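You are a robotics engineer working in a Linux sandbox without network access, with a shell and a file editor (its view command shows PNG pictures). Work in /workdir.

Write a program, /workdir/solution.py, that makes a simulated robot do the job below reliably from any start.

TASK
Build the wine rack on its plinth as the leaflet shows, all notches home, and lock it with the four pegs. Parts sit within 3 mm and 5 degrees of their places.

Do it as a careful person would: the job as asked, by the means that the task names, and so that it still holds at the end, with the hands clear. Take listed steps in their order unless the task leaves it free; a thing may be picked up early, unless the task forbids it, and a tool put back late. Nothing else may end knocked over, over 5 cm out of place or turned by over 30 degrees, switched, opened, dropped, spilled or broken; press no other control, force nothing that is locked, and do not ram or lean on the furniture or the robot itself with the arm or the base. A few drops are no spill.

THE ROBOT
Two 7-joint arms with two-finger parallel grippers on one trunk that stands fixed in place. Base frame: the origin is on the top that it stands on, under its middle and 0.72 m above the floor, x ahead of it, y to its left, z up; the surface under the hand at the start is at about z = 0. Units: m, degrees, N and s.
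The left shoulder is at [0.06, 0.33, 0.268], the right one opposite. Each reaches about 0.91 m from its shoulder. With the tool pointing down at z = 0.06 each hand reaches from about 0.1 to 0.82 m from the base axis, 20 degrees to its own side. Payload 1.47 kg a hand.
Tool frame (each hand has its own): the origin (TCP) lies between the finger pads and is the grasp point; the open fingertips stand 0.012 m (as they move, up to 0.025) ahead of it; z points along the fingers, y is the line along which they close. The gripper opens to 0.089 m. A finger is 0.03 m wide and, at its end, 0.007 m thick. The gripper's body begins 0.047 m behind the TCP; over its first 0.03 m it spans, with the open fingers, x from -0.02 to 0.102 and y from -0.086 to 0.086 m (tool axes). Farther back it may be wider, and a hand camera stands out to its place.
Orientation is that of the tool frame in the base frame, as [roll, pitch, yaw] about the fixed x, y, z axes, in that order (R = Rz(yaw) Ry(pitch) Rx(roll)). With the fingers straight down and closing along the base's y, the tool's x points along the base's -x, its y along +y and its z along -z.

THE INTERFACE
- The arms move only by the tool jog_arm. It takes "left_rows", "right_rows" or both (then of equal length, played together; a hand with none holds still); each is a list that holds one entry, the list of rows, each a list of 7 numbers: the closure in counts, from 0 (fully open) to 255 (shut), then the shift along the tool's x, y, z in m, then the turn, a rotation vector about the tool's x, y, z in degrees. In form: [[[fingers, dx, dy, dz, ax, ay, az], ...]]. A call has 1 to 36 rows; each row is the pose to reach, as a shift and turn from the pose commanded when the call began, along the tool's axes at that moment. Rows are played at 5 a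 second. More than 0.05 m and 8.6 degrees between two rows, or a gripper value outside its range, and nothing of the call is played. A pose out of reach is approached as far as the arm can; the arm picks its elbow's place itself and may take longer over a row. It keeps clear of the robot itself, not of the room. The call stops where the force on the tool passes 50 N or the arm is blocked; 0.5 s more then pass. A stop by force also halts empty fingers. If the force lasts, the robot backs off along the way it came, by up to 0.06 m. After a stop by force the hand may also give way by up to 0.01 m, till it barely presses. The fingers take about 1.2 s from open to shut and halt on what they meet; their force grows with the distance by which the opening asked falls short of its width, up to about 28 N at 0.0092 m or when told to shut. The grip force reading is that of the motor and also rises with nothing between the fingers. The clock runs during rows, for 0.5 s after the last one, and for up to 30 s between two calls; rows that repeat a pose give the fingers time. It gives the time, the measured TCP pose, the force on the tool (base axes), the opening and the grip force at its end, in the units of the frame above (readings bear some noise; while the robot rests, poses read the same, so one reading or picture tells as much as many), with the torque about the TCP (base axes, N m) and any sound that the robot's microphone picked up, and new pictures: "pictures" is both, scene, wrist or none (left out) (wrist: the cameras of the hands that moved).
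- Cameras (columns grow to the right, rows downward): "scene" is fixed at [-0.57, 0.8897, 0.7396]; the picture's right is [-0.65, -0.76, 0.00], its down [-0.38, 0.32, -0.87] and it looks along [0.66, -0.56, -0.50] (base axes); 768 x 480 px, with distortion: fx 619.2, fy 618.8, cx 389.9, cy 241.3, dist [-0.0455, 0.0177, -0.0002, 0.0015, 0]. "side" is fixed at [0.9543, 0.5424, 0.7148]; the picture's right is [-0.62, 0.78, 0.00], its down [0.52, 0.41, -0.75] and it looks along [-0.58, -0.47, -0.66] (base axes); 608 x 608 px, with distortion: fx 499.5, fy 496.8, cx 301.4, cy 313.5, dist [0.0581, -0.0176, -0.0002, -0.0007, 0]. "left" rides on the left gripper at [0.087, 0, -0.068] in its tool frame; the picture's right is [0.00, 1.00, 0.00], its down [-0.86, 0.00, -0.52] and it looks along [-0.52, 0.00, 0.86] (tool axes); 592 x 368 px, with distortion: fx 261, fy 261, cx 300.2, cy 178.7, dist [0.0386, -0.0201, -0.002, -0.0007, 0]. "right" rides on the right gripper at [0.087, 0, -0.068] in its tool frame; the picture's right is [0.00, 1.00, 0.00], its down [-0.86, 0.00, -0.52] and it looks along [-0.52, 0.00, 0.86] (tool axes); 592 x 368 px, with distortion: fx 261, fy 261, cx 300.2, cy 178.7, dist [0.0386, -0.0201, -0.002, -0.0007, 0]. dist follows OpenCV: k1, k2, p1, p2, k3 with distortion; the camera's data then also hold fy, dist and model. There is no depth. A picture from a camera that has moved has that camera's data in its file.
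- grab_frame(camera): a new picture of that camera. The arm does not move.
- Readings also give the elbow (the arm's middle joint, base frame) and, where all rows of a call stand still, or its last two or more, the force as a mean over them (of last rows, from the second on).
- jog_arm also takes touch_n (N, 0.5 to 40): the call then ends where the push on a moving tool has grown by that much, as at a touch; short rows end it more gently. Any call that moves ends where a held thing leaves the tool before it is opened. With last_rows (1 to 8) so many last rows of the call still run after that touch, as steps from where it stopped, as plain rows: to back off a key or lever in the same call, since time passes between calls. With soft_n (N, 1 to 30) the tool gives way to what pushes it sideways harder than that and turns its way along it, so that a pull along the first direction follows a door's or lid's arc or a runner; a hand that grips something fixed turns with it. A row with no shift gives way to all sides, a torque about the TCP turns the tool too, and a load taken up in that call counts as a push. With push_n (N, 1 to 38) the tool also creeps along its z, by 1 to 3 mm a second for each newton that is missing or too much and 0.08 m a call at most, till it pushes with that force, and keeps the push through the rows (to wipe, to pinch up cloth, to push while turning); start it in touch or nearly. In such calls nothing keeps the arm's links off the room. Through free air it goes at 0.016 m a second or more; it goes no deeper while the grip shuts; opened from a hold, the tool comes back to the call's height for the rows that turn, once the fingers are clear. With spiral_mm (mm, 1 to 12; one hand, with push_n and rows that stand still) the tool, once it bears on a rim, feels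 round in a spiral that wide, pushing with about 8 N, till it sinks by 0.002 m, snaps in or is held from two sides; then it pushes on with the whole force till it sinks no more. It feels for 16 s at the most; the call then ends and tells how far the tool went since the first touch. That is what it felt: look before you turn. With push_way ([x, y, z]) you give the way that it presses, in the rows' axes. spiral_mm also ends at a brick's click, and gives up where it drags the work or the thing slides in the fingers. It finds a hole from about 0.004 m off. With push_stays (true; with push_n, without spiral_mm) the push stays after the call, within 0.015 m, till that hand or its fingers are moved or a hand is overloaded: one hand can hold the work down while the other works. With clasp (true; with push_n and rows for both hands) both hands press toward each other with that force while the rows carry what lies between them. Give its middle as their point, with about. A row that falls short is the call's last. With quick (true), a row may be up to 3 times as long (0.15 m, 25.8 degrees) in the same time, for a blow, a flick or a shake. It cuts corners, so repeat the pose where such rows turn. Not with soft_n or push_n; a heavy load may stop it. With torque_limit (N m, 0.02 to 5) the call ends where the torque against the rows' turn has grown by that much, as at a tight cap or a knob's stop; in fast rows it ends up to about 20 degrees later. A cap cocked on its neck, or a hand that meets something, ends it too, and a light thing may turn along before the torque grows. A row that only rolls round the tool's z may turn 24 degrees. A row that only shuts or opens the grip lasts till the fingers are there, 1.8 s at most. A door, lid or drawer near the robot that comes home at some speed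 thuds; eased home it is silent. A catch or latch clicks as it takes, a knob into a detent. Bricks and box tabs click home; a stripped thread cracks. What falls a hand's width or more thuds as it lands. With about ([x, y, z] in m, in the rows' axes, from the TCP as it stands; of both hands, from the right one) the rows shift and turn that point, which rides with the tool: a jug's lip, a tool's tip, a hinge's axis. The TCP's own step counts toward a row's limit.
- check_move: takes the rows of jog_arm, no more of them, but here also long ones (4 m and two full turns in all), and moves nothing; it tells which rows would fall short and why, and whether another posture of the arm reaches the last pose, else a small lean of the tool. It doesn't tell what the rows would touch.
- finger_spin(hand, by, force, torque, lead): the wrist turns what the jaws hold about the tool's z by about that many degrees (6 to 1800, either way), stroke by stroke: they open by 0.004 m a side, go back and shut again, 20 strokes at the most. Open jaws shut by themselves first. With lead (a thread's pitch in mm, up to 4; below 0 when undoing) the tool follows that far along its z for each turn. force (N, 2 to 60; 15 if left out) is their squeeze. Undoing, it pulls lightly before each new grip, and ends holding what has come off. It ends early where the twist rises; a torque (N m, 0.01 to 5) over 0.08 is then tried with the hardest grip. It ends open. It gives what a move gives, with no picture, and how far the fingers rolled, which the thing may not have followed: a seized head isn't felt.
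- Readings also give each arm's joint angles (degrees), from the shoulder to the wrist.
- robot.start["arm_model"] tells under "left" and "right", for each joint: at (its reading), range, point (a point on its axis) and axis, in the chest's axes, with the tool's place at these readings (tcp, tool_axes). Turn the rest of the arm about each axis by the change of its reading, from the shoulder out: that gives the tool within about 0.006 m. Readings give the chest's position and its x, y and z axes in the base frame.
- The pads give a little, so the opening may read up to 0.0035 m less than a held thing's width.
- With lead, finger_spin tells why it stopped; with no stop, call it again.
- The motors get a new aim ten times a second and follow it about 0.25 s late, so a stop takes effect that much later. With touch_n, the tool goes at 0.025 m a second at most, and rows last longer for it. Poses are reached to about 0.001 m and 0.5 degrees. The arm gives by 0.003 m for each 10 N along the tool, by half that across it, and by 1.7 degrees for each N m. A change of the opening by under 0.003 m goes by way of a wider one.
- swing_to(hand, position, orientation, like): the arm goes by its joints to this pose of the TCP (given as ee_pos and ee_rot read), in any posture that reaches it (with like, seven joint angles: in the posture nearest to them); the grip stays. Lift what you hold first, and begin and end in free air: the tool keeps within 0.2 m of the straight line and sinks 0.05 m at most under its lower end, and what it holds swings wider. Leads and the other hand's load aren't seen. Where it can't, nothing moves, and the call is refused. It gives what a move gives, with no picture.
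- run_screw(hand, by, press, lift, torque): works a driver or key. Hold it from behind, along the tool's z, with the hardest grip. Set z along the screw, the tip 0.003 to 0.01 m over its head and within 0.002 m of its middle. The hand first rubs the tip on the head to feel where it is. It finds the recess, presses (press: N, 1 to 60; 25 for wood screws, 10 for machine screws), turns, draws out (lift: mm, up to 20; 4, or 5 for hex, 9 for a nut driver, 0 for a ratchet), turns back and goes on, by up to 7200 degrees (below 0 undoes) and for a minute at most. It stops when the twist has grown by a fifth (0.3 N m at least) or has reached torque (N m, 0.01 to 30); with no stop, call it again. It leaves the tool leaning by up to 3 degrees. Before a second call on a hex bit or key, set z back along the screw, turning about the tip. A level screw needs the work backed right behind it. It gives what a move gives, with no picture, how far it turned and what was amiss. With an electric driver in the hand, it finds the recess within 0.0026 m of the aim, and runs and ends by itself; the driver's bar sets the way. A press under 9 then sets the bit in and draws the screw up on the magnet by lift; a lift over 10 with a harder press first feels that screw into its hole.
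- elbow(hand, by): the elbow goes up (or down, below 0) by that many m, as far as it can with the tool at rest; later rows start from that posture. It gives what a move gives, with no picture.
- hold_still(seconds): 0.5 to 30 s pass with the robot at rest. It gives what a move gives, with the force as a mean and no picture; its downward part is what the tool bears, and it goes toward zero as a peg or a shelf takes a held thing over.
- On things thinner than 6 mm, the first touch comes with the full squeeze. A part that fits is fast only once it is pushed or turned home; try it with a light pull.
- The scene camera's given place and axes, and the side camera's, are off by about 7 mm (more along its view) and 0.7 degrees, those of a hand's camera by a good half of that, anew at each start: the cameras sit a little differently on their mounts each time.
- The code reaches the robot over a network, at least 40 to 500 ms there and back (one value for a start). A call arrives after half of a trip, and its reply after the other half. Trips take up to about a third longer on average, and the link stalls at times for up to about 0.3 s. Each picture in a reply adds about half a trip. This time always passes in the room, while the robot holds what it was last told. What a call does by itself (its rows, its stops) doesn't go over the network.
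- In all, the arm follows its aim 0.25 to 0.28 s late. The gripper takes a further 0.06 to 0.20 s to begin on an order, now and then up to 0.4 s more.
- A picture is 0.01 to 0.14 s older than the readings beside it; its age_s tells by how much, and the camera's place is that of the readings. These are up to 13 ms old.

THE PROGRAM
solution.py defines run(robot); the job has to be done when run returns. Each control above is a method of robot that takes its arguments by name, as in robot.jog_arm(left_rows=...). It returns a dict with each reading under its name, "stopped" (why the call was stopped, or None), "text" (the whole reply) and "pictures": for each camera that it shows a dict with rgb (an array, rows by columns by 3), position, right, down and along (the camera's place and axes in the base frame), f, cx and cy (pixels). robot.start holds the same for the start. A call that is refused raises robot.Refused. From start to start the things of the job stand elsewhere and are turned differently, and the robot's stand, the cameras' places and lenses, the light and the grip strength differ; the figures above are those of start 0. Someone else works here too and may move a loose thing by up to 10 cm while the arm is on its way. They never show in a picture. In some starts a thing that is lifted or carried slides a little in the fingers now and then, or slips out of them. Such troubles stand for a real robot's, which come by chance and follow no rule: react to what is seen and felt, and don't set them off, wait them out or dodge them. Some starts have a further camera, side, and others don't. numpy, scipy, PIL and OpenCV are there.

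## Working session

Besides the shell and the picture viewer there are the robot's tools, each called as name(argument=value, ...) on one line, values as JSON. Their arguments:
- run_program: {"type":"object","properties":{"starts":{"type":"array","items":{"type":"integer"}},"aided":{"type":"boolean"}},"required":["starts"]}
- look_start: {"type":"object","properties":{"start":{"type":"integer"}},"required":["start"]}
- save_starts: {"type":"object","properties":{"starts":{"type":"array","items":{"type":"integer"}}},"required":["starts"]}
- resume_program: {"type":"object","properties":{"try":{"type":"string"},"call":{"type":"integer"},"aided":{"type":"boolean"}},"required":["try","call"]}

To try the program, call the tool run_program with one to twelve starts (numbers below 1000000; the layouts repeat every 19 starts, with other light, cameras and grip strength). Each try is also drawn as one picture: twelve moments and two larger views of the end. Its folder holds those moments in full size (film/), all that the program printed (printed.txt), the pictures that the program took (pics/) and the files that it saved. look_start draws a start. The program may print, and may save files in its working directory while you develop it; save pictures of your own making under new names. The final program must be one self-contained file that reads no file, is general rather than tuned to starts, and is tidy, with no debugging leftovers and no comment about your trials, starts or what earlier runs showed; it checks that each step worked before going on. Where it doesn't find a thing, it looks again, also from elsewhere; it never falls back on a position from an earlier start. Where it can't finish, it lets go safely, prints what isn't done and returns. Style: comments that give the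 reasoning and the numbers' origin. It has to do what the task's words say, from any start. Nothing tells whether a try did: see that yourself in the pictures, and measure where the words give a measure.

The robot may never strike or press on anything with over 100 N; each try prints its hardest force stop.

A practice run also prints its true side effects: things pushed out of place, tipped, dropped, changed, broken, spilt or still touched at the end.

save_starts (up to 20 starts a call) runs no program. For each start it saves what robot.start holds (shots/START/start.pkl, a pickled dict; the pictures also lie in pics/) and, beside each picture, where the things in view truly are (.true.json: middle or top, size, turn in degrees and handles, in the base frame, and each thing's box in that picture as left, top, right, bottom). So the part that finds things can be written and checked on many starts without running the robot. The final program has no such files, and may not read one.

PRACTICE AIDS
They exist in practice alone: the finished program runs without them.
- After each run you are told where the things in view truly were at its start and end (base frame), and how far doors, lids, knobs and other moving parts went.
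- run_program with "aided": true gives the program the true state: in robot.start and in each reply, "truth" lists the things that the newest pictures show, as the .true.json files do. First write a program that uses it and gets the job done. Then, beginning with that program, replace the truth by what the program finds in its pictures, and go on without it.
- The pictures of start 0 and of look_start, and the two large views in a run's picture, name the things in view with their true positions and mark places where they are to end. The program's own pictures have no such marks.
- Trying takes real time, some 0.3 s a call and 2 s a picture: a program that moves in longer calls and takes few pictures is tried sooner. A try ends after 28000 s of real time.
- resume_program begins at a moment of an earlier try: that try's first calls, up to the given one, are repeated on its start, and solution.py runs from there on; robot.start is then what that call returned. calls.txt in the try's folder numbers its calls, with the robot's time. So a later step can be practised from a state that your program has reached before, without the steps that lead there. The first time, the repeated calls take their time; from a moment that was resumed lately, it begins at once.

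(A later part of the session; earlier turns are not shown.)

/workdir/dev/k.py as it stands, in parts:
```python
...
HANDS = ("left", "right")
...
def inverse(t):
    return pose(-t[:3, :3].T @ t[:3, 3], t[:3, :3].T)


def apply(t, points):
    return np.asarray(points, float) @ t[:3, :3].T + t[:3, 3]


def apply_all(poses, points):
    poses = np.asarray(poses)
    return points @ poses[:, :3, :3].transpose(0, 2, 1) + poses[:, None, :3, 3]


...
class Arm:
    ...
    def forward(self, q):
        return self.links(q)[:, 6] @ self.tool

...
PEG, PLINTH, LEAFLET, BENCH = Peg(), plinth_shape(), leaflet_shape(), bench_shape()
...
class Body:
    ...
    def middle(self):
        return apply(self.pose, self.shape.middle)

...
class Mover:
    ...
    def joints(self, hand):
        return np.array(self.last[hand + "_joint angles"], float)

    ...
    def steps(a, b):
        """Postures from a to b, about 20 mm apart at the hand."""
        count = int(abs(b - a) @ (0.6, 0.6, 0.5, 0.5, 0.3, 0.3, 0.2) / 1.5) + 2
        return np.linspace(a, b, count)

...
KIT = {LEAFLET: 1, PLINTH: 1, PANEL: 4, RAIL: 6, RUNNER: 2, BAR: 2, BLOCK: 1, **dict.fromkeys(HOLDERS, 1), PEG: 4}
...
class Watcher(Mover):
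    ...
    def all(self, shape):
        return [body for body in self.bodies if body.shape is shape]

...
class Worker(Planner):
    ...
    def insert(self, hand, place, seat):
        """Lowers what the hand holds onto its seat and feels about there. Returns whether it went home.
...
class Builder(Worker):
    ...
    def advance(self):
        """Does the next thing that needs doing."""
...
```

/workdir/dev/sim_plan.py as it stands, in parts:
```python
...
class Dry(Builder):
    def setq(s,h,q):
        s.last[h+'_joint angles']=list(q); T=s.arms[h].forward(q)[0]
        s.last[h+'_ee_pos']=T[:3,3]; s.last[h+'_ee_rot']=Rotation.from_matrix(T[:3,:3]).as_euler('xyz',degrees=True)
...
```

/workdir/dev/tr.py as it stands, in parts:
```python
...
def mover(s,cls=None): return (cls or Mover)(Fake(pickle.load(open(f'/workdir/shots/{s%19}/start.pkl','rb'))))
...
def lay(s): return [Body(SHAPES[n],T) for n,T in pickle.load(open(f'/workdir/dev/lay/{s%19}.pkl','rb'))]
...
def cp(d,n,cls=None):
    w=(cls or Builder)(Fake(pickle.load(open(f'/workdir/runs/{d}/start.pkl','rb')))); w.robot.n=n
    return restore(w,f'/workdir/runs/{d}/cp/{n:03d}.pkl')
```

```bash
cd /workdir && sed -n 620,632p runs/027_start46/calls.txt | cut -c1-250; cat dev/sim_plan.py
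```

```text
620 1179.3 s jog_arm
621 1179.7 s grab_frame
622 1182.4 s jog_arm
623 1184.2 s jog_arm
624 1186.1 s jog_arm
625 1187.6 s jog_arm
626 1190.2 s jog_arm
627 1193.3 s swing_to
628 1195.5 s swing_to
629 1197.8 s jog_arm
630 1199.7 s jog_arm
631 1201.8 s swing_to
632 1202.2 s grab_frame
# dry run of the whole job with perfect execution: planning and routes only
import sys,time; sys.path.insert(0,'/workdir/dev')
from tr import *
from tr import _P
class Dry(Builder):
    def setq(s,h,q):
        s.last[h+'_joint angles']=list(q); T=s.arms[h].forward(q)[0]
        s.last[h+'_ee_pos']=T[:3,3]; s.last[h+'_ee_rot']=Rotation.from_matrix(T[:3,:3]).as_euler('xyz',degrees=True)
    def slide(s,h,way,**k): s.setq(h,s.arms[h].posture(shift(*way)@s.tool(h),s.joints(h)))
    def follow(s,h,way): s.setq(h,way[-1])
    def take(s,p):
        s.last[p.hand+'_finger_gap']=p.grip.gap; s.go(p.hand,p.approach[0],then=[*p.approach,*p.lift]); s.setq(p.hand,p.lift[-1]); s.last[p.hand+'_finger_gap']=0.014
        s.held[p.hand]=p.body,inverse(p.grip.after); s.out.append('%s%s%.0f'%({PANEL:'P',RAIL:'R',RUNNER:'U',BAR:'B',PEG:'g'}[p.body.shape],p.hand[0],p.grip.cost))
    def drop(s,h,put):
        (abs(s.joints(h)-put.postures[0]).max()<1 or s.go(h,put.postures[0],then=put.postures)); s.setq(h,put.postures[-1]); s.last[h+'_finger_gap']=put.gap; b=s.held[h][0]; s.held[h]=None; return b
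    def fit_in(s,h,place,put):
        s.go(h,put.postures[0],then=put.postures); b=s.held[h][0]; e=(b.shape.high[0]-0.02)*(b.shape is not PEG)
        ok=s.stand_by(h,place,put)
        if ok:
            eye=apply(s.tool(other(h))@s.cameras[other(h)].mount,np.zeros(3)); d=eye-put.target[:3,3]; s.out[-1]+='/%.0f,%.0f'%(np.linalg.norm(d)*100,math.degrees(math.acos(abs(unit(d)@s.tool(h)[:3,1]))))
        else: s.out[-1]+='/BLIND'
        b=s.drop(h,put); b.base,b.on_base=s.plinth,place.slot; s.built[place.number]=b
    def set_down(s,h,where,put):
        b=s.drop(h,put); b.pose=where; s.out[-1]+='>(%.2f,%.2f)'%tuple(b.middle[:2])
def dry(s):
    w=mover(s,Dry); w.robot.n=0; return restore(w,'/tmp/dry%d.pkl'%s)
def save(w,path):
    d={k:x for k,x in w.__dict__.items() if k not in SKIP}; d['last']={k:x for k,x in w.last.items() if k not in('pictures','arm_model')}
    with open(path,'wb') as f:
        p=_P(f); p.dump(d); i=0
        while i<len(p.objs): p.dump(p.objs[i].__dict__); i+=1
for s in map(int,sys.argv[1:] if __name__=='__main__' else []):
    w=mover(s,Dry); w.last=dict(w.last); w.bodies=lay(s); w.bench=w.all(BENCH)[0]; w.out=[]; t=time.process_time(); fails=0
    for h in HANDS: w.cameras[h]=cp('011_start3',51).cameras[h]
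    for h in HANDS: w.setq(h,np.array([25*(s==18 and h=="left"),-20+15*(s==18),0,110,0,90,0.]))
    while len(w.built)<18 and fails<3 and len(w.out)<40:
        t1=time.process_time()
        if not fails: save(w,'/tmp/dry%d.pkl'%s)
        try: w.advance(); fails=0; w.shunned=[]
        except Trouble as e: w.out.append('[%s]'%e); fails+=1
        if time.process_time()-t1>8: w.out.append('{%.0fs}'%(time.process_time()-t1))
    print(s,len(w.built),'%.0fs'%(time.process_time()-t),' '.join(w.out),flush=True)
```

```bash
cd /workdir && for s in 55 56 62 41 66 44; do echo "== $s"; grep -B7 -A3 "TROUBLE" runs/027_start$s/log.txt | grep -v review | cut -c1-170; done | head -150
```

```text
== 55
 277.4 #157   shut 0.020 27.800 (0.3 0.4 0.4 | -0.32 0.03 -0.19) [ 0.4 -0.1  1.2]
 278.6 #158   lift None 0.020 [ 0.1 -0.1  0.6] -0.021
 282.2 #159   lift None 0.020 [ 0.8 -0.3  0.4] -0.007
 282.2 #159 == checkpoint 0 cpu 47
 282.2 #159 set down left peg (175.7 -9.4 10.9 | -81.97 20.81 -177.13)
 295.2 #165   down (1.4 1.6 0.5 | -0.27 0.21 -0.26) [0.4 0.4 1.5] [ 0.07 -0.01  0.02] None
 298.0 #168   measure peg 0.320 47 0.261 (-0.5 -9.1 -3.6 | 3.05 -0.02 -0.39)
       TROUBLE the peg at (0.176, 0.003, 0.007) is not where it was put
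 298.0 #168 == checkpoint 0 cpu 48
 322.3 #185 found peg at (0.166, 0.004, 0.007) 0.749 0.681 230
--
 496.2 #293   creep (-0.3 0.1 23.0 | 0.19 -0.13 -0.03) [-0.4 -0.7 -0.2] [ 0.02  0.05 -0.03]
 499.7 #294   sink (-0.2 -0.2 0.1 | 0.19 0.17 0.07) [-2.  -0.8  0. ] [-0.04 -0.04  0.06] True
 502.6 #298   measure plinth 0.628 678 0.613 (0.2 0.2 -0.0 | -0.08 0.03 -0.08)
 502.6 #298   measure rail 0.653 283 0.622 (0.2 0.1 -0.1 | 0.14 -0.07 -0.12)
 502.6 #298 == checkpoint 4 cpu 71
 502.6 #298 take right side panel at (0.469, -0.636, 0.058) 0.909 (0.0 0.0 98.1 | 180.00 0.00 0.00) 0.030 (468.5 -635.4 5.1 | 0.16 0.20 2.87)
 507.6 #301   measure side panel 0.256 74 0.238 (-1.1 -1.4 -0.3 | -0.05 -0.41 2.23)
       TROUBLE the side panel at (0.469, -0.636, 0.058) is not where it was
 507.6 #301 == checkpoint 4 cpu 71
 529.6 #316 tumbled side panel 40 0.774 0.772 487 0.690 (469.4 -642.8 112.0 | 179.81 -0.07 -179.98)
 529.6 #316 found side panel at (0.469, -0.643, 0.059) 0.772 0.762 451
== 56
 792.1 #504   measure top bar 0.791 127 0.743 (-0.3 0.1 -0.2 | -0.03 -0.00 0.02)
 795.8 #506   down None (-0.1 -0.7 -0.3 | 0.02 -0.30 0.08) [-0.6  0.1 -0.1]
 797.4 #507   shut 0.014 27.400 (-0.1 -0.7 -0.4 | 0.02 -0.30 0.08) [-0.5 -1.3 -0.1]
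 798.6 #508   lift None 0.014 [-0.3 -0.2  0.4] 0.030
 801.2 #509   lift None 0.014 [-0.1 -0.3 -0.6] -0.030
 801.2 #509 == checkpoint 12 cpu 81
 801.2 #509 fit left top bar (148.0 0.0 261.0 | -0.00 0.00 90.00) [ 65.4657  20.6419   0.      71.4961  -0.0187  87.9468 -12.7616]
       TROUBLE no free way for the right arm
       TROUBLE no free way for the right arm
       TROUBLE no free way for the right arm
       TROUBLE no free way for the right arm
 808.6 #512   watched False [-51.2 -19.9   0.9 109.9   0.4  90.1   2.4]
 808.6 #513   measure plinth 0.702 513 0.613 (-0.5 0.1 1.0 | 0.07 0.02 0.03)
 808.6 #513   measure top bar 0.784 28 0.633 (-0.5 -0.2 -0.5 | 0.03 -0.40 -0.06)
 808.6 #513   measure top bar 0.682 35 0.223 (0.2 -0.1 -0.8 | -0.01 -0.50 0.08)
 808.6 #513   measure top bar 0.675 32 0.208 (-0.2 -0.1 -0.3 | -0.01 0.14 0.06)
       TROUBLE the top bar is not seen in the hand
 808.6 #513 == checkpoint 12 cpu 102
 808.6 #513 fit left top bar (148.0 0.0 261.0 | 0.00 0.00 -90.00) [ 65.37    19.9582   0.      72.4749   0.1161  86.9864 167.1655]
 847.6 #521   watched True [ 129.1  -41.3    1.9  141.8  -43.4  128.  -150.9]
== 62
 196.7 #99 == checkpoint 1 cpu 34
 196.7 #99 take right runner at (0.566, -0.305, 0.014) 3.500 (32.0 0.0 35.1 | 180.00 0.00 0.00) 0.030 (566.1 -305.4 -0.8 | -0.82 0.33 3.03)
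 205.0 #103   measure runner 0.763 83 0.646 (-0.9 -0.7 -0.2 | 0.02 -0.08 0.30)
 206.9 #105   measure runner 0.770 166 0.656 (0.0 0.1 -0.3 | 0.15 0.03 -0.01)
 211.4 #107   down None (-0.3 0.5 -0.3 | -0.15 -0.03 0.23) [ 0.1  0.5 -0.6]
 213.3 #108   shut 0.014 28.300 (-0.4 0.4 -0.5 | -0.15 0.08 -0.27) [-0.3  0.5  0.3]
 214.7 #109   lift None 0.014 [-0.5  0.6 -0.6] 0.001
       TROUBLE the runner at (0.565, -0.307, 0.072) slipped out of the right hand
 217.6 #110 == checkpoint 1 cpu 35
 248.5 #130 tumbled runner 16 0.858 0.734 373 0.667 (572.6 -307.2 0.1 | -0.85 -0.04 5.04)
 248.5 #130   way up [0.675 0.365]
--
 259.8 #136   measure runner 0.752 166 0.583 (-0.4 0.1 -0.5 | 0.15 0.24 -0.01)
 264.3 #138   down None (-0.4 0.9 0.9 | -0.23 -0.08 0.05) [ 0.7 -0.1  0.1]
 266.2 #139   shut 0.014 27.800 (-0.3 0.9 0.6 | -0.23 -0.08 0.05) [0.1 0.6 0.6]
 267.7 #140   lift None 0.014 [-0.5 -1.1  0.1] -0.011
 271.5 #141   lift None 0.014 [-0.7  0.7  0. ] -0.029
 271.5 #141 == checkpoint 1 cpu 39
 271.5 #141 fit right runner (-148.0 0.0 13.0 | 0.00 0.00 -90.00) [  66.3607   49.9518    0.       66.901     0.22     62.7015 -113.5434]
       TROUBLE the left arm did not get to its posture: None
 275.3 #142 == checkpoint 1 cpu 40
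 275.3 #142 fit right runner (-148.0 0.0 13.0 | 0.00 0.00 -90.00) [  66.3607   49.9518    0.       66.901     0.22     62.7015 -113.5434]
 289.7 #149   watched True [ -52.5   28.5    1.5  118.1   36.5   97.8 -159.1]
--
 399.0 #211 == checkpoint 4 cpu 50
 399.0 #211 take left side panel at (0.470, -0.088, 0.059) 0.909 (0.0 0.0 98.1 | 180.00 0.00 0.00) 0.030 (469.8 -87.8 6.4 | -0.05 -0.12 -0.08)
 406.9 #215   measure side panel 0.771 75 0.548 (-0.3 0.7 -0.2 | -0.02 0.01 0.04)
 408.7 #217   measure side panel 0.768 149 0.552 (-0.4 -0.1 -0.4 | -0.07 0.24 0.03)
 413.3 #219   down None (0.1 -0.4 -0.4 | -0.06 -0.08 -0.11) [-0.8  0.1  0.1]
 415.2 #220   shut 0.014 27.700 (0.1 -0.2 -0.7 | 0.24 0.12 -0.11) [-0.7 -1.1 -0.1]
 416.6 #221   lift None 0.014 [ 0.8  0.2 -1.2] -0.010
       TROUBLE the side panel at (0.469, -0.087, 0.153) slipped out of the left hand
 421.1 #222 == checkpoint 4 cpu 51
 451.4 #239 tumbled side panel 40 0.738 0.762 508 0.690 (475.4 -86.9 5.8 | -0.04 -0.00 -0.34)
 451.4 #239 found side panel at (0.475, -0.087, 0.059) 0.762 0.753 515
--
1107.8 #584   press (-0.9 0.5 0.2 | 0.31 -0.37 0.32) 0.001 [-0.2 -0.5  1.9]
1111.0 #586 == checkpoint 16 cpu 110
1111.0 #586 take right peg at (0.066, 0.212, 0.010) 3.623 (-5.5 -21.8 13.1 | 175.62 -59.56 80.28) 0.034 (56.7 203.2 14.6 | -71.38 6.50 136.26)
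1129.2 #595   measure peg 0.469 44 0.439 (3.6 -1.0 -1.7 | 0.92 8.73 -2.84)
1131.1 #597   measure peg 0.454 89 0.417 (2.3 -0.1 0.0 | 0.50 3.34 -1.11)
1135.6 #599   down None (0.2 -1.0 0.3 | -0.03 -0.09 -0.10) [-0.1  0.   0.3]
1137.7 #600   shut 0.000 22.100 (-0.8 0.2 -2.5 | -0.21 -0.10 -0.00) [ 0.2 -0.1  5.2]
       TROUBLE the fingers did not shut on the peg at (0.065, 0.215, 0.010)
1140.1 #601 == checkpoint 16 cpu 113
1200.2 #628 found peg at (0.062, 0.225, 0.007) 0.781 0.699 180
== 41
 284.8 #146   shut 0.014 26.100 (0.8 0.1 0.7 | -0.41 0.02 -0.01) [-0.4  0.5  1.1]
 286.3 #147   lift None 0.014 [ 0.5  0.2 -0.2] -0.040
 289.8 #148   lift None 0.014 [-0.1 -1.1 -1.1] -0.030
 289.8 #148 == checkpoint 2 cpu 37
 289.8 #148 fit left rail (0.0 -65.0 22.0 | 0.00 0.00 180.00) [  30.6074    5.6669    0.      132.1736   -0.0506   42.1727 -133.3844]
 300.7 #153   watched True [ 10.4  58.3   1.4  58.3  52.4 100.6 154.1]
 300.7 #155   measure plinth 0.554 106 0.198 (0.0 -0.1 0.0 | 0.00 -0.01 0.05)
       TROUBLE the rack is not where it was
 300.7 #155 == checkpoint 2 cpu 38
 335.9 #173 found plinth at (0.468, 0.179, 0.010) 0.471 0.640 414
--
1105.2 #576   measure peg 0.576 98 0.434 (-0.0 0.3 -0.7 | 0.09 0.11 -0.01)
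1109.9 #578   down None (-0.9 -0.2 -0.8 | -0.00 -0.16 0.04) [-1.   0.1 -1.2]
1111.6 #579   shut 0.018 25.300 (-0.6 -0.3 -0.9 | -0.00 -0.16 0.04) [ 0.5 -0.1  0.2]
1113.0 #580   lift None 0.018 [ 0.2  0.3 -0.9] -0.010
1115.5 #581   lift None 0.018 [-0.3  0.3 -0.1] -0.008
1115.5 #581 == checkpoint 16 cpu 100
1115.5 #581 fit right peg (-148.0 65.1 311.0 | 0.00 -0.00 -90.00) [ 87.9906   2.5706   0.     121.1557 -96.0985  72.1597 124.139 ]
       TROUBLE no free way for the left arm
       TROUBLE no free way for the left arm
1138.9 #588   watched True [ -61.8    3.   -16.6  133.6   38.9  132.6 -155.2]
1138.9 #590   measure plinth 0.703 1736 0.693 (0.0 -0.0 0.6 | -0.13 -0.05 -0.01)
1138.9 #590   measure peg 0.780 19 0.540 (-0.0 -0.6 -1.8 | 0.67 0.00 0.00)
== 66
 386.6 #241   measure rail 0.798 209 0.578 (-0.3 0.3 -0.0 | 0.38 -0.01 -0.00)
 390.1 #243   down None (0.3 -0.1 0.4 | -0.07 -0.17 -0.02) [-0.2  0.1  0.3]
 391.6 #244   shut 0.014 28.000 (0.4 0.2 0.3 | -0.07 -0.17 -0.02) [-0.3 -0.5  0. ]
 392.8 #245   lift None 0.014 [-0.2 -0.3 -1.7] -0.030
 394.8 #246   lift None 0.014 [ 0.  -0.1 -1.1] -0.040
 394.8 #246 == checkpoint 6 cpu 61
 394.8 #246 fit right rail (0.0 65.0 130.0 | 0.00 0.00 180.00) [ 58.0801  31.5988   0.      75.8208  -0.0158  72.7307 -26.6289]
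       TROUBLE no free way for the left arm
       TROUBLE no free way for the left arm
 407.5 #250   watched True [ -8.6  41.6   0.4  67.1  35.5 125.4 -62.8]
 407.5 #252   measure plinth 0.643 697 0.630 (0.2 0.0 -0.6 | -0.14 -0.03 -0.14)
 407.5 #252   measure rail 0.769 165 0.720 (-0.2 0.0 -0.3 | 0.34 0.03 0.13)
--
 426.8 #266   measure rail 0.805 209 0.638 (-0.0 0.3 0.1 | 0.52 -0.04 -0.01)
 430.3 #268   down None (-0.8 0.6 0.0 | 0.21 -0.24 0.17) [-0.3 -0.7 -0.3]
 431.9 #269   shut 0.014 27.900 (-0.4 0.4 0.1 | 0.31 0.06 0.17) [-0.4  1.   0.1]
 433.9 #270   lift None 0.014 [-0.9  0.2  0.1] -0.060
 435.8 #271   lift None 0.014 [-0.8  0.5 -1.2] -0.030
 435.8 #271 == checkpoint 7 cpu 68
 435.8 #271 fit right rail (0.0 -65.0 130.0 | 0.00 0.00 180.00) [ 69.5009  21.2776   0.      91.389    0.2528  67.3635 -15.1119]
       TROUBLE the left arm did not get to its posture: None
 451.4 #277   refused [  61.1964  -44.9189    5.95    100.3894 -108.3396  -70.2673   92.8124] [ 58.2928 -46.4377   5.1    103.7788 -93.3792 -51.7347  83.9249]
 452.4 #279   refused [  59.7446  -45.6783    5.525   102.0841 -100.8594  -61.001    88.3687] [ 58.2928 -46.4377   5.1    103.7788 -93.3792 -51.7347  83.9249]
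 453.4 #281   refused [ 58.2928 -46.4377   5.1    103.7788 -93.3792 -51.7347  83.9249] [ 55.3892 -47.9566   4.25   107.1683 -78.4188 -33.202   75.0373]
--
 902.6 #569   measure peg 0.661 104 0.608 (0.1 0.0 -0.1 | 0.31 0.11 -0.01)
 906.2 #571   down None (0.9 0.5 -0.8 | -0.03 -0.13 0.18) [0.  0.5 0.7]
 907.7 #572   shut 0.018 27.500 (1.0 0.5 -0.7 | -0.03 -0.13 0.18) [-0.1 -0.4  0.9]
 908.9 #573   lift None 0.018 [ 0.1 -0.4  0. ] -0.019
 911.5 #574   lift None 0.018 [ 0.   0.5 -0.4] 0.039
 911.5 #574 == checkpoint 17 cpu 109
 911.5 #574 fit right peg (148.0 -65.1 311.0 | -0.00 0.00 30.00) [ 104.4612  -24.2737    0.      166.9025 -111.3619  101.4299  -37.36  ]
       TROUBLE no free way for the right arm
 918.0 #575 == checkpoint 17 cpu 118
```

```bash
cd /workdir && grep -h -B3 -A4 "did not get to its posture" runs/02[2-7]*/log.txt | cut -c1-190; cat > /tmp/a.py <<'E'
import sys; sys.path.insert(0,'/workdir/dev')
from tr import *
np.set_printoptions(precision=1,suppress=True,linewidth=150)
for d,ns in (('027_start62',(141,142)),('027_start66',(271,))):
    for n in ns:
        w=cp(d,n); print(d,n,{h:w.joints(h) for h in HANDS}); print(w.shunned); print(w.last.get('text','')[:600] if n==142 else '')
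E
python3 /tmp/a.py; sed -n 270,300p runs/027_start66/calls.txt
```

```text
 808.1 #465   lift None 0.014 [-0.3 -0.8  0.2] -0.036
 808.1 #465 == checkpoint 13 cpu 145
 808.1 #465 fit right top bar (148.0 0.0 261.0 | -0.00 0.00 90.00) [  5.2101  27.3464   0.      62.303   11.9588  89.0525 -83.7212]
       TROUBLE the left arm did not get to its posture: None
 827.2 #473   watched True [ 46.3   5.6   1.6 102.3 -38.7  26.  -25.1]
 827.2 #475   measure plinth 0.722 1195 0.636 (-0.9 -0.7 -0.2 | 0.01 0.06 0.01)
 827.2 #475   measure top bar 0.679 86 0.610 (0.3 -0.1 -0.0 | -0.12 0.21 -0.02)
 827.2 #475   measure top bar 0.699 120 0.630 (-0.0 0.0 0.1 | -0.08 0.08 0.05)
--
 951.7 #548   lift None 0.017 [-0.9  0.3  0.3] 0.008
 951.7 #548 == checkpoint 15 cpu 163
 951.7 #548 fit left peg (148.0 65.1 311.0 | 0.00 0.00 180.00) [  21.6461   38.1011    0.       71.102    89.7409   67.9605 -107.7738]
       TROUBLE the right arm did not get to its posture: None
       TROUBLE the right arm did not get to its posture: None
 983.3 #562   watched True [  27.9  -19.7    0.1  119.3  -25.9   46.1 -138.9]
 983.3 #564   measure plinth 0.683 754 0.586 (-0.2 0.5 0.6 | 0.02 -0.04 -0.14)
 983.3 #564   measure peg 0.833 17 0.617 (-0.0 0.9 0.8 | 0.30 0.01 0.00)
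 983.3 #564   measure peg 0.658 47 0.576 (0.0 -0.3 -0.2 | 0.58 0.00 -0.01)
--
 714.8 #382   lift None 0.014 [-0.2  0.  -0.4] 0.030
 714.8 #382 == checkpoint 10 cpu 59
 714.8 #382 fit right rail (-0.0 65.0 238.0 | 0.00 0.00 180.00) [ 27.5699  -5.3647   0.     108.3419   0.0011  76.8764   2.6436]
       TROUBLE the left arm did not get to its posture: None
 745.8 #399   watched True [  11.7   -6.3   -5.6  138.7   90.5   78.5 -132. ]
 745.8 #401   measure plinth 0.707 1122 0.647 (0.5 -0.6 -0.7 | -0.09 0.01 -0.15)
 745.8 #401   measure rail 0.739 200 0.680 (-0.5 -0.1 -1.0 | 0.31 -0.35 -0.08)
 745.8 #401   measure rail 0.712 219 0.639 (-0.2 0.3 -0.1 | 0.29 -0.09 -0.23)
--
 932.1 #502 == checkpoint 14 cpu 75
 932.1 #502 fit right peg (-148.0 65.0 311.0 | 0.00 0.00 150.00) [ 58.4741  17.1172   0.      98.1484 -41.4516 140.3362 -36.9484]
 939.0 #506   refused [ -8.7 -24.8  -0.6  74.7  -0.4 130.2 -24.8] [ 44.186  -43.8123  -0.3    104.2136  -6.1286  86.1177   6.2362]
       TROUBLE the left arm did not get to its posture: None
       TROUBLE no free way for the left arm
 975.4 #519   refused [149.2159   6.0129   0.      86.2968 -38.4189 111.2155  96.5163] [131.4318  28.5476   0.      95.8189 -73.032  121.5092 127.5615]
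 977.1 #521   refused [140.3239  17.2802   0.      91.0579 -55.7255 116.3624 112.0389] [131.4318  28.5476   0.      95.8189 -73.032  121.5092 127.5615]
 978.6 #523   refused [135.8779  22.9139   0.      93.4384 -64.3787 118.9358 119.8002] [131.4318  28.5476   0.      95.8189 -73.032  121.5092 127.5615]
--
       TROUBLE the left arm did not get to its posture: None
--
 566.4 #291   lift None 0.014 [ 0.8  0.2 -0.4] -0.060
 566.4 #291 == checkpoint 6 cpu 68
 566.4 #291 fit left rail (0.0 65.0 130.0 | 0.00 0.00 180.00) [ 29.7865   3.9713   0.     114.4038  -0.0187  61.6891 -58.2084]
       TROUBLE the right arm did not get to its posture: None
 604.2 #311   watched True [  78.6    4.6    3.7  124.5  -74.    68.3 -156.3]
 604.2 #313   measure plinth 0.599 654 0.582 (0.2 0.2 0.4 | 0.07 0.02 -0.04)
 604.2 #313   measure rail 0.757 91 0.677 (-0.6 0.2 0.9 | 0.25 0.06 0.01)
 604.2 #313   measure rail 0.677 123 0.608 (0.4 -0.3 0.1 | 0.10 0.06 0.06)
--
 271.5 #141   lift None 0.014 [-0.7  0.7  0. ] -0.029
 271.5 #141 == checkpoint 1 cpu 39
 271.5 #141 fit right runner (-148.0 0.0 13.0 | 0.00 0.00 -90.00) [  66.3607   49.9518    0.       66.901     0.22     62.7015 -113.5434]
       TROUBLE the left arm did not get to its posture: None
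 275.3 #142 == checkpoint 1 cpu 40
 275.3 #142 fit right runner (-148.0 0.0 13.0 | 0.00 0.00 -90.00) [  66.3607   49.9518    0.       66.901     0.22     62.7015 -113.5434]
 289.7 #149   watched True [ -52.5   28.5    1.5  118.1   36.5   97.8 -159.1]
 289.7 #151   measure plinth 0.598 136 0.485 (3.0 0.8 0.0 | 0.01 0.03 -0.20)
--
 435.8 #271   lift None 0.014 [-0.8  0.5 -1.2] -0.030
 435.8 #271 == checkpoint 7 cpu 68
 435.8 #271 fit right rail (0.0 -65.0 130.0 | 0.00 0.00 180.00) [ 69.5009  21.2776   0.      91.389    0.2528  67.3635 -15.1119]
       TROUBLE the left arm did not get to its posture: None
 451.4 #277   refused [  61.1964  -44.9189    5.95    100.3894 -108.3396  -70.2673   92.8124] [ 58.2928 -46.4377   5.1    103.7788 -93.3792 -51.7347  83.9249]
 452.4 #279   refused [  59.7446  -45.6783    5.525   102.0841 -100.8594  -61.001    88.3687] [ 58.2928 -46.4377   5.1    103.7788 -93.3792 -51.7347  83.9249]
 453.4 #281   refused [ 58.2928 -46.4377   5.1    103.7788 -93.3792 -51.7347  83.9249] [ 55.3892 -47.9566   4.25   107.1683 -78.4188 -33.202   75.0373]
 453.4 #282   refused [ 58.2928 -46.4377   5.1    103.7788 -93.3792 -51.7347  83.9249] [ 56.841  -47.1971   4.675  105.4736 -85.899  -42.4684  79.4811]
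027_start62 141 {'left': array([ 25.8,   0. , -15.8, 120.1,   0.2,  60. ,  47.8]), 'right': array([  2.5,  21.4,   0.6, 107.7,  -1.2,  51.3,  -1.3])}
[]

027_start62 142 {'left': array([ -6.8,  -0.2, -43.3, 120.2,   0.1,  59.7,  47.9]), 'right': array([  2.5,  21.5,   0.6, 107.7,  -1.2,  51.3,  -1.3])}
[('left', array([-50. ,   0. ,   0. , 120. ,   0. ,  60. ,  47.8]))]
clock: 275.3
left_ee_pos: [0.3581, 0.6859, 0.2102]
left_ee_rot: [179.7, 0.0, 98.0]
left_wrist_force: [0.2, -0.4, -0.4]
left_ft_torque: [0.0, -0.01, -0.02]
left_finger_gap: 0.0882
left_grip_force: 0.0
left_joint angles: [-6.8, -0.2, -43.3, 120.2, 0.1, 59.7, 47.9]
left_elbow: [0.0951, 0.3691, 0.5597]
right_ee_pos: [0.6041, -0.304, 0.1181]
right_ee_rot: [179.3, 0.4, 5.1]
right_wrist_force: [0.1, -0.3, -0.2]
right_ft_torque: [-0.02, -0.02, 0.0]
right_finger_gap: 0.014
right_grip_force: 27.8
right_joint angles: [2.5, 21.5, 0.6, 107.7, -1.2, 51.3, -1.3]
right_elbow: [0.2171, -0.3237, 0.5199]
chest p
027_start66 271 {'left': array([-26.5,  -0.2,  -3.4,  45.4,   0.2, 129.7, -62.7]), 'right': array([ 11. ,  39.8,   1.7,  84.5,  -1.3,  55.6, -76.8])}
[]

270 433.9 s jog_arm
271 435.8 s jog_arm
272 438.8 s swing_to
273 440.4 s swing_to
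274 444.7 s swing_to
275 449.4 s swing_to
276 451.4 s swing_to
277 452.4 s swing_to
278 453.4 s jog_arm
279 454.3 s jog_arm
280 455.9 s swing_to
281 457.0 s swing_to
282 458.1 s swing_to
283 460.0 s swing_to
284 461.2 s swing_to
285 462.3 s swing_to
286 464.3 s swing_to
287 466.6 s swing_to
288 468.1 s swing_to
289 468.1 s grab_frame
290 468.3 s grab_frame
291 470.6 s jog_arm
292 471.6 s jog_arm
293 472.4 s jog_arm
294 475.7 s jog_arm
295 477.5 s jog_arm
296 478.9 s jog_arm
297 479.0 s grab_frame
298 479.1 s grab_frame
299 481.8 s swing_to
300 483.4 s swing_to
```

```bash
cd /workdir && for d in runs/0{18,19,21,22,27}_*; do grep -A14 -E "TROUBLE.*(not where it was|did not shut|did not get to the|caught|not home|does not go in|not seen)" $d/log.txt | grep -E "TROUBLE|found" | sed "s#^#$(basename $d) #" | cut -c1-150; done | awk '!s[$0]++' | head -120
```

```text
018_start1        TROUBLE the peg does not go in
018_start15        TROUBLE the fingers did not get to the peg at (0.192, -0.289, 0.006): out of reach
018_start15  985.4 #544 found peg at (0.193, -0.289, 0.006) 0.750 0.724 116
018_start15        TROUBLE the fingers did not get to the peg at (0.193, -0.288, 0.005): out of reach
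018_start15 1092.0 #596 found peg at (0.193, -0.288, 0.007) 0.758 0.711 117
018_start15        TROUBLE the fingers did not get to the peg at (0.193, -0.288, 0.006): out of reach
018_start15 1132.8 #614 found peg at (0.193, -0.289, 0.007) 0.743 0.723 116
018_start15        TROUBLE the fingers did not get to the peg at (0.193, -0.289, 0.006): out of reach
018_start15 1176.6 #631 found peg at (0.193, -0.289, 0.005) 0.750 0.758 117
018_start15 1216.0 #649 found peg at (0.193, -0.289, 0.006) 0.737 0.702 115
018_start15        TROUBLE the fingers did not get to the peg at (0.193, -0.290, 0.006): out of reach
018_start15 1255.6 #668 found peg at (0.193, -0.289, 0.006) 0.753 0.737 118
018_start18        TROUBLE the peg does not go in
018_start18        TROUBLE the left arm's swing stopped: stopped (left hand): the arm was blocked (forearm on something outside); the commanded pose i
018_start18        TROUBLE no free way for the left arm
018_start18        TROUBLE the peg at (0.286, -0.133, 0.282) is not home
018_start18 1024.0 #544 found peg at (0.115, -0.106, 0.007) 0.703 0.760 92
018_start4        TROUBLE the rail is not seen in the hand
018_start5        TROUBLE the side panel is not seen in the hand
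018_start9        TROUBLE the fingers did not get to the peg at (0.723, 0.055, 0.006): stopped in row 4 (left hand): the force on the tool changed by 
018_start9 1011.4 #502 found peg at (0.722, 0.055, 0.007) 0.810 0.703 149
021_start23        TROUBLE the fingers did not get to the runner at (0.095, -0.243, 0.015): out of reach
021_start23  334.1 #167 found runner at (0.094, -0.244, 0.015) 0.723 0.708 278
021_start23        TROUBLE the fingers did not get to the runner at (0.091, -0.244, 0.015): out of reach
021_start23        TROUBLE the right arm did not get to its posture: None
021_start23  416.9 #204 found runner at (0.094, -0.244, 0.015) 0.729 0.726 308
021_start23        TROUBLE the rail at (0.204, 0.283, 0.028) is caught on something
021_start23  979.4 #511 found rail at (0.204, 0.283, 0.028) 0.800 0.796 742
021_start24        TROUBLE the peg does not go in
021_start24        TROUBLE no free way for the left arm
022_start34        TROUBLE the fingers did not get to the peg at (0.591, -0.036, 0.006): stopped in row 5 (right hand): the arm was blocked (forearm o
022_start34  923.6 #534 found peg at (0.591, -0.035, 0.008) 0.760 0.702 99
022_start35        TROUBLE the peg at (0.237, 0.139, 0.007) is not where it was put
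022_start35  194.8 #107 found peg at (0.192, 0.139, 0.007) 0.603 0.531 229
022_start35  194.8 #107 found peg at (0.193, 0.139, 0.011) 0.437 0.360 235
022_start36        TROUBLE the peg at (0.165, -0.315, 0.006) is not where it was
022_start36  196.5 #98 found peg at (0.165, -0.314, 0.008) 0.755 0.650 177
022_start36        TROUBLE the peg at (0.165, -0.314, 0.008) is not where it was
022_start36  310.0 #140 found peg at (0.165, -0.314, 0.008) 0.753 0.647 177
022_start36  407.4 #181 found peg at (0.165, -0.314, 0.008) 0.756 0.664 179
022_start36        TROUBLE the fingers did not get to the peg at (0.166, -0.313, 0.008): stopped in row 6 (left hand): the force on the tool changed b
022_start36  514.0 #225 found peg at (0.165, -0.314, 0.008) 0.761 0.661 179
022_start36  627.0 #269 found peg at (0.165, -0.314, 0.008) 0.757 0.662 178
022_start36  744.2 #313 found peg at (0.165, -0.314, 0.007) 0.754 0.668 176
022_start36        TROUBLE the peg at (0.165, -0.314, 0.007) is not where it was
022_start36  862.1 #358 found peg at (0.165, -0.314, 0.008) 0.753 0.682 170
022_start36  978.3 #401 found peg at (0.165, -0.314, 0.008) 0.751 0.640 180
022_start36 1086.3 #444 found peg at (0.165, -0.314, 0.007) 0.759 0.680 179
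022_start42        TROUBLE the rail at (0.204, 0.284, 0.029) is caught on something
022_start42  819.0 #469 found rail at (0.204, 0.284, 0.028) 0.775 0.771 700
022_start42        TROUBLE the rail at (0.207, 0.285, 0.029) is caught on something
022_start42  881.2 #501 found rail at (0.206, 0.284, 0.029) 0.746 0.739 924
022_start43        TROUBLE the peg at (0.102, -0.102, 0.007) is not where it was put
022_start43        TROUBLE no free way for the right arm
022_start43        TROUBLE no free way for the left arm
022_start43 1370.4 #772 found peg at (0.090, -0.109, 0.007) 0.817 0.662 262
022_start47        TROUBLE the fingers did not get to the peg at (0.723, 0.055, 0.007): stopped in row 4 (left hand): the force on the tool changed by
022_start47  950.5 #584 found peg at (0.723, 0.056, 0.006) 0.812 0.669 196
022_start47        TROUBLE the fingers did not get to the peg at (0.723, 0.056, 0.006): stopped in row 4 (left hand): the force on the tool changed by
022_start47  994.1 #611 found peg at (0.723, 0.056, 0.007) 0.797 0.695 194
022_start48        TROUBLE the runner is not seen in the hand
027_start41        TROUBLE the rack is not where it was
027_start41  335.9 #173 found plinth at (0.468, 0.179, 0.010) 0.471 0.640 414
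027_start55        TROUBLE the peg at (0.176, 0.003, 0.007) is not where it was put
027_start55  322.3 #185 found peg at (0.166, 0.004, 0.007) 0.749 0.681 230
027_start55        TROUBLE the side panel at (0.469, -0.636, 0.058) is not where it was
027_start55  529.6 #316 found side panel at (0.469, -0.643, 0.059) 0.772 0.762 451
027_start56        TROUBLE the top bar is not seen in the hand
027_start62        TROUBLE the fingers did not shut on the peg at (0.065, 0.215, 0.010)
027_start62 1200.2 #628 found peg at (0.062, 0.225, 0.007) 0.781 0.699 180
```

```bash
cd /workdir && cat > /tmp/a.py <<'E'
import sys; sys.path.insert(0,'/workdir/dev')
from tr import *
np.set_printoptions(precision=3,suppress=True,linewidth=150)
for d in sorted(glob.glob('runs/0[12][0-9]_*')):
    r=os.path.basename(d)
    if r[:3] not in('018','021','022','027'): continue
    s=int(r.split('start')[1]); cps=sorted(int(os.path.basename(f)[:-4]) for f in glob.glob(d+'/cp/*.pkl'))
    if not cps: continue
    try: w=cp(r,cps[0])
    except Exception as e: print(r,e); continue
    L=lay(s); out=[]
    for b in w.bodies:
        c=[x for x in L if x.shape is b.shape]
        if not c: continue
        x=min(c,key=lambda x:np.linalg.norm(x.middle-b.middle)); e=np.linalg.norm(x.middle-b.middle)
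        if e>0.005: out.append('%s %.0f'%(b.shape.name,e*1000))
    miss=[sh.name for sh,n in KIT.items() if len(w.all(sh))<n]
    print(r,s%19,out,miss)
E
python3 /tmp/a.py
```

```text
018_start1 1 [] []
018_start12 12 [] []
018_start13 13 [] []
018_start14 14 [] []
018_start15 15 [] []
018_start16 16 [] []
018_start17 17 [] []
018_start18 18 [] []
018_start3 3 [] []
018_start4 4 [] []
018_start5 5 [] []
018_start9 9 [] []
021_start22 3 [] []
021_start23 4 [] []
021_start24 5 ['bench 17'] []
021_start25 6 [] []
021_start26 7 [] []
021_start27 8 [] []
021_start28 9 [] []
021_start30 11 [] []
021_start31 12 [] []
021_start32 13 [] []
022_start33 14 ['bench 26'] []
022_start34 15 [] []
022_start35 16 [] []
022_start36 17 ['bench 14'] []
022_start37 18 [] []
022_start40 2 [] []
022_start42 4 [] []
022_start43 5 ['bench 16'] []
022_start47 9 [] []
022_start48 10 ['bench 23'] []
022_start57 0 [] []
022_start58 1 [] []
027_start41 3 [] []
027_start44 6 [] []
027_start46 8 [] []
027_start51 13 [] []
027_start52 14 [] []
027_start53 15 [] []
027_start54 16 [] []
027_start55 17 [] []
027_start56 18 [] []
027_start62 5 ['bench 17'] []
027_start66 9 [] []
027_start67 10 [] []
```

```bash
cd /workdir && cat > dev/overhang.py <<'E'
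import sys; sys.argv,L=sys.argv[:1],list(map(int,sys.argv[1:])); sys.path.insert(0,'/workdir/dev')
from sim_plan import *
class D2(Dry):
    def follow(s,h,way):
        if s.held[h]:
            b,ih=s.held[h]; q=np.vstack([s.steps(a,c) for a,c in zip(way,way[1:])])
            p=apply_all(s.arms[h].forward(q)@ih,b.shape.middle[None])[:,0]; l=apply(inverse(s.bench.pose),p)
            ins=((0.65,0.391)-abs(l[:,:2])).min(1); n=np.linalg.norm(np.diff(p,axis=0),axis=1).sum()
            s.out[-1]+=' in%.0f/%.0f z%.0f L%.0f|'%(100*ins.min(),100*min(ins[0],ins[-1]),100*p[:,2].max(),100*n)
        s.setq(h,way[-1])
    def stand_by(s,*a): return False
for s in L:
    w=mover(s,D2); w.last=dict(w.last); w.bodies=lay(s); w.bench=w.all(BENCH)[0]; w.out=[]; fails=0
    for h in HANDS: w.cameras[h]=cp('011_start3',51).cameras[h]
    for h in HANDS: w.setq(h,np.array([25*(s==18 and h=="left"),-20+15*(s==18),0,110,0,90,0.]))
    while len(w.built)<18 and fails<3 and len(w.out)<40:
        try: w.advance(); fails=0; w.shunned=[]
        except Trouble as e: w.out.append('[%s]'%e); fails+=1
    print(s,len(w.built),' '.join(w.out).replace('/BLIND',''),flush=True)
E
(python3 dev/overhang.py 8 0 1 > /tmp/o1.txt & python3 dev/overhang.py 7 5 16 > /tmp/o2.txt; wait); cat /tmp/o1.txt /tmp/o2.txt
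```

```text
8 18 gl0 in18/18 z9 L46|>(0.36,0.02) gl9 in17/17 z12 L48|>(0.36,0.26) Ul2 in21/21 z47 L103| Ul8 in11/11 z43 L92| Rl2 in16/26 z44 L86| Rl2 in22/26 z48 L95| Pl1 in26/26 z19 L61| Pl1 in26/26 z19 L16| Rr2 in24/26 z44 L84| Rr3 in26/26 z46 L80| Pl1 in26/26 z41 L62| Pl1 in22/26 z34 L46| Rr2 in23/26 z44 L82| Rr4 in14/14 z49 L89| Bl1 in30/33 z44 L89| Bl1 in12/12 z44 L70| gr0 in9/18 z47 L75| gr0 in8/20 z43 L83| gl0 in12/17 z37 L60| gl7 in-6/22 z64 L143|
0 18 Ur2 in14/14 z37 L99| Ul6 in11/11 z39 L113| Rr2 in25/26 z11 L40| Rr2 in26/26 z13 L39| Pr1 in26/26 z34 L46| Pr1 in26/26 z34 L65| Rr2 in26/26 z48 L85| Rr2 in25/26 z44 L76| Pr1 in26/26 z34 L31| Pr1 in22/26 z41 L76| Rl2 in26/26 z37 L70| Rr5 in24/24 z71 L117| Br1 in34/34 z33 L40| Br1 in25/34 z37 L87| gl0 in23/23 z47 L66| gr0 in8/21 z47 L90| gr1 in13/14 z47 L110| gl3 in20/21 z37 L65|
1 18 gl2 in16/16 z7 L20|>(0.61,-0.02) Ul2 in23/23 z43 L88| Ul2 in10/10 z37 L82| Rl2 in18/23 z44 L84| Rl2 in22/26 z44 L90| Pl1 in26/26 z19 L27| Pl1 in10/10 z20 L33| Rr2 in26/26 z48 L89| Rr2 in23/23 z44 L77| Pl1 in10/10 z34 L51| Pl1 in23/26 z34 L52| Rr2 in23/23 z44 L76| Rr6 in15/15 z54 L105| Bl5 in10/10 z46 L75| Bl7 in13/13 z47 L69| gr0 in30/34 z47 L74| gr0 in5/8 z43 L68| gl1 in11/11 z42 L65| gl1 in22/22 z47 L73|
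7 18 Ul2 in23/23 z47 L100| Ul5 in13/13 z47 L95| Rl2 in21/26 z48 L93| Rl2 in17/26 z44 L87| Pl1 in23/26 z34 L69| Pl1 in26/26 z19 L13| Rr2 in26/26 z48 L85| Rr2 in26/26 z48 L83| Pl1 in26/26 z41 L61| Pl1 in22/26 z34 L43| Rr2 in21/26 z44 L72| Rr3 in20/26 z48 L96| Bl1 in30/33 z44 L88| Bl1 in17/17 z44 L65| gl2 in27/27 z49 L66| gr2 in15/15 z52 L81| gl5 in29/29 z60 L81| gr13 in18/18 z65 L107|
5 18 Ul2 in29/31 z37 L70| Ur4 in16/16 z43 L117| Rl2 in24/28 z10 L42| Rl2 in28/28 z37 L72| Pr1 in20/24 z21 L60| Pl1 in26/26 z41 L56| Rl2 in28/28 z33 L59| Rl2 in24/28 z37 L68| Pl1 in26/26 z41 L55| Pl1 in24/24 z45 L74| Rl2 in28/28 z37 L59| Rl2 in28/28 z37 L66| Bl1 in18/18 z37 L51| Bl2 in31/32 z47 L88| gl1 in11/17 z50 L96| gl4 in5/25 z67 L156| [no free way for the right arm] gl4 in-3/12 z39 L89| gl30 in2/7 z51 L205|>(0.36,-0.27) gl0 in21/21 z51 L70|
16 18 gl2 in18/18 z42 L79|>(0.35,0.07) gl25 in18/18 z10 L36|>(0.35,0.23) gl19 in10/10 z46 L102|>(0.43,-0.08) Ul2 in19/19 z47 L100| Ul2 in24/24 z9 L27| Rl2 in17/26 z44 L88| Rr2 in26/26 z48 L97| Pl1 in26/26 z41 L75| Pl1 in26/26 z19 L15| Rr2 in26/26 z48 L82| Rr3 in26/26 z46 L81| Pl1 in26/26 z41 L60| Pl1 in22/26 z34 L45| Rr2 in21/26 z44 L76| Rr4 in15/15 z50 L93| Bl1 in30/33 z44 L87| Bl10 in15/15 z43 L65| gr0 in10/18 z47 L72| gr0 in12/18 z43 L79| gr0 in12/20 z44 L90| gr1 in6/26 z42 L97|
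```

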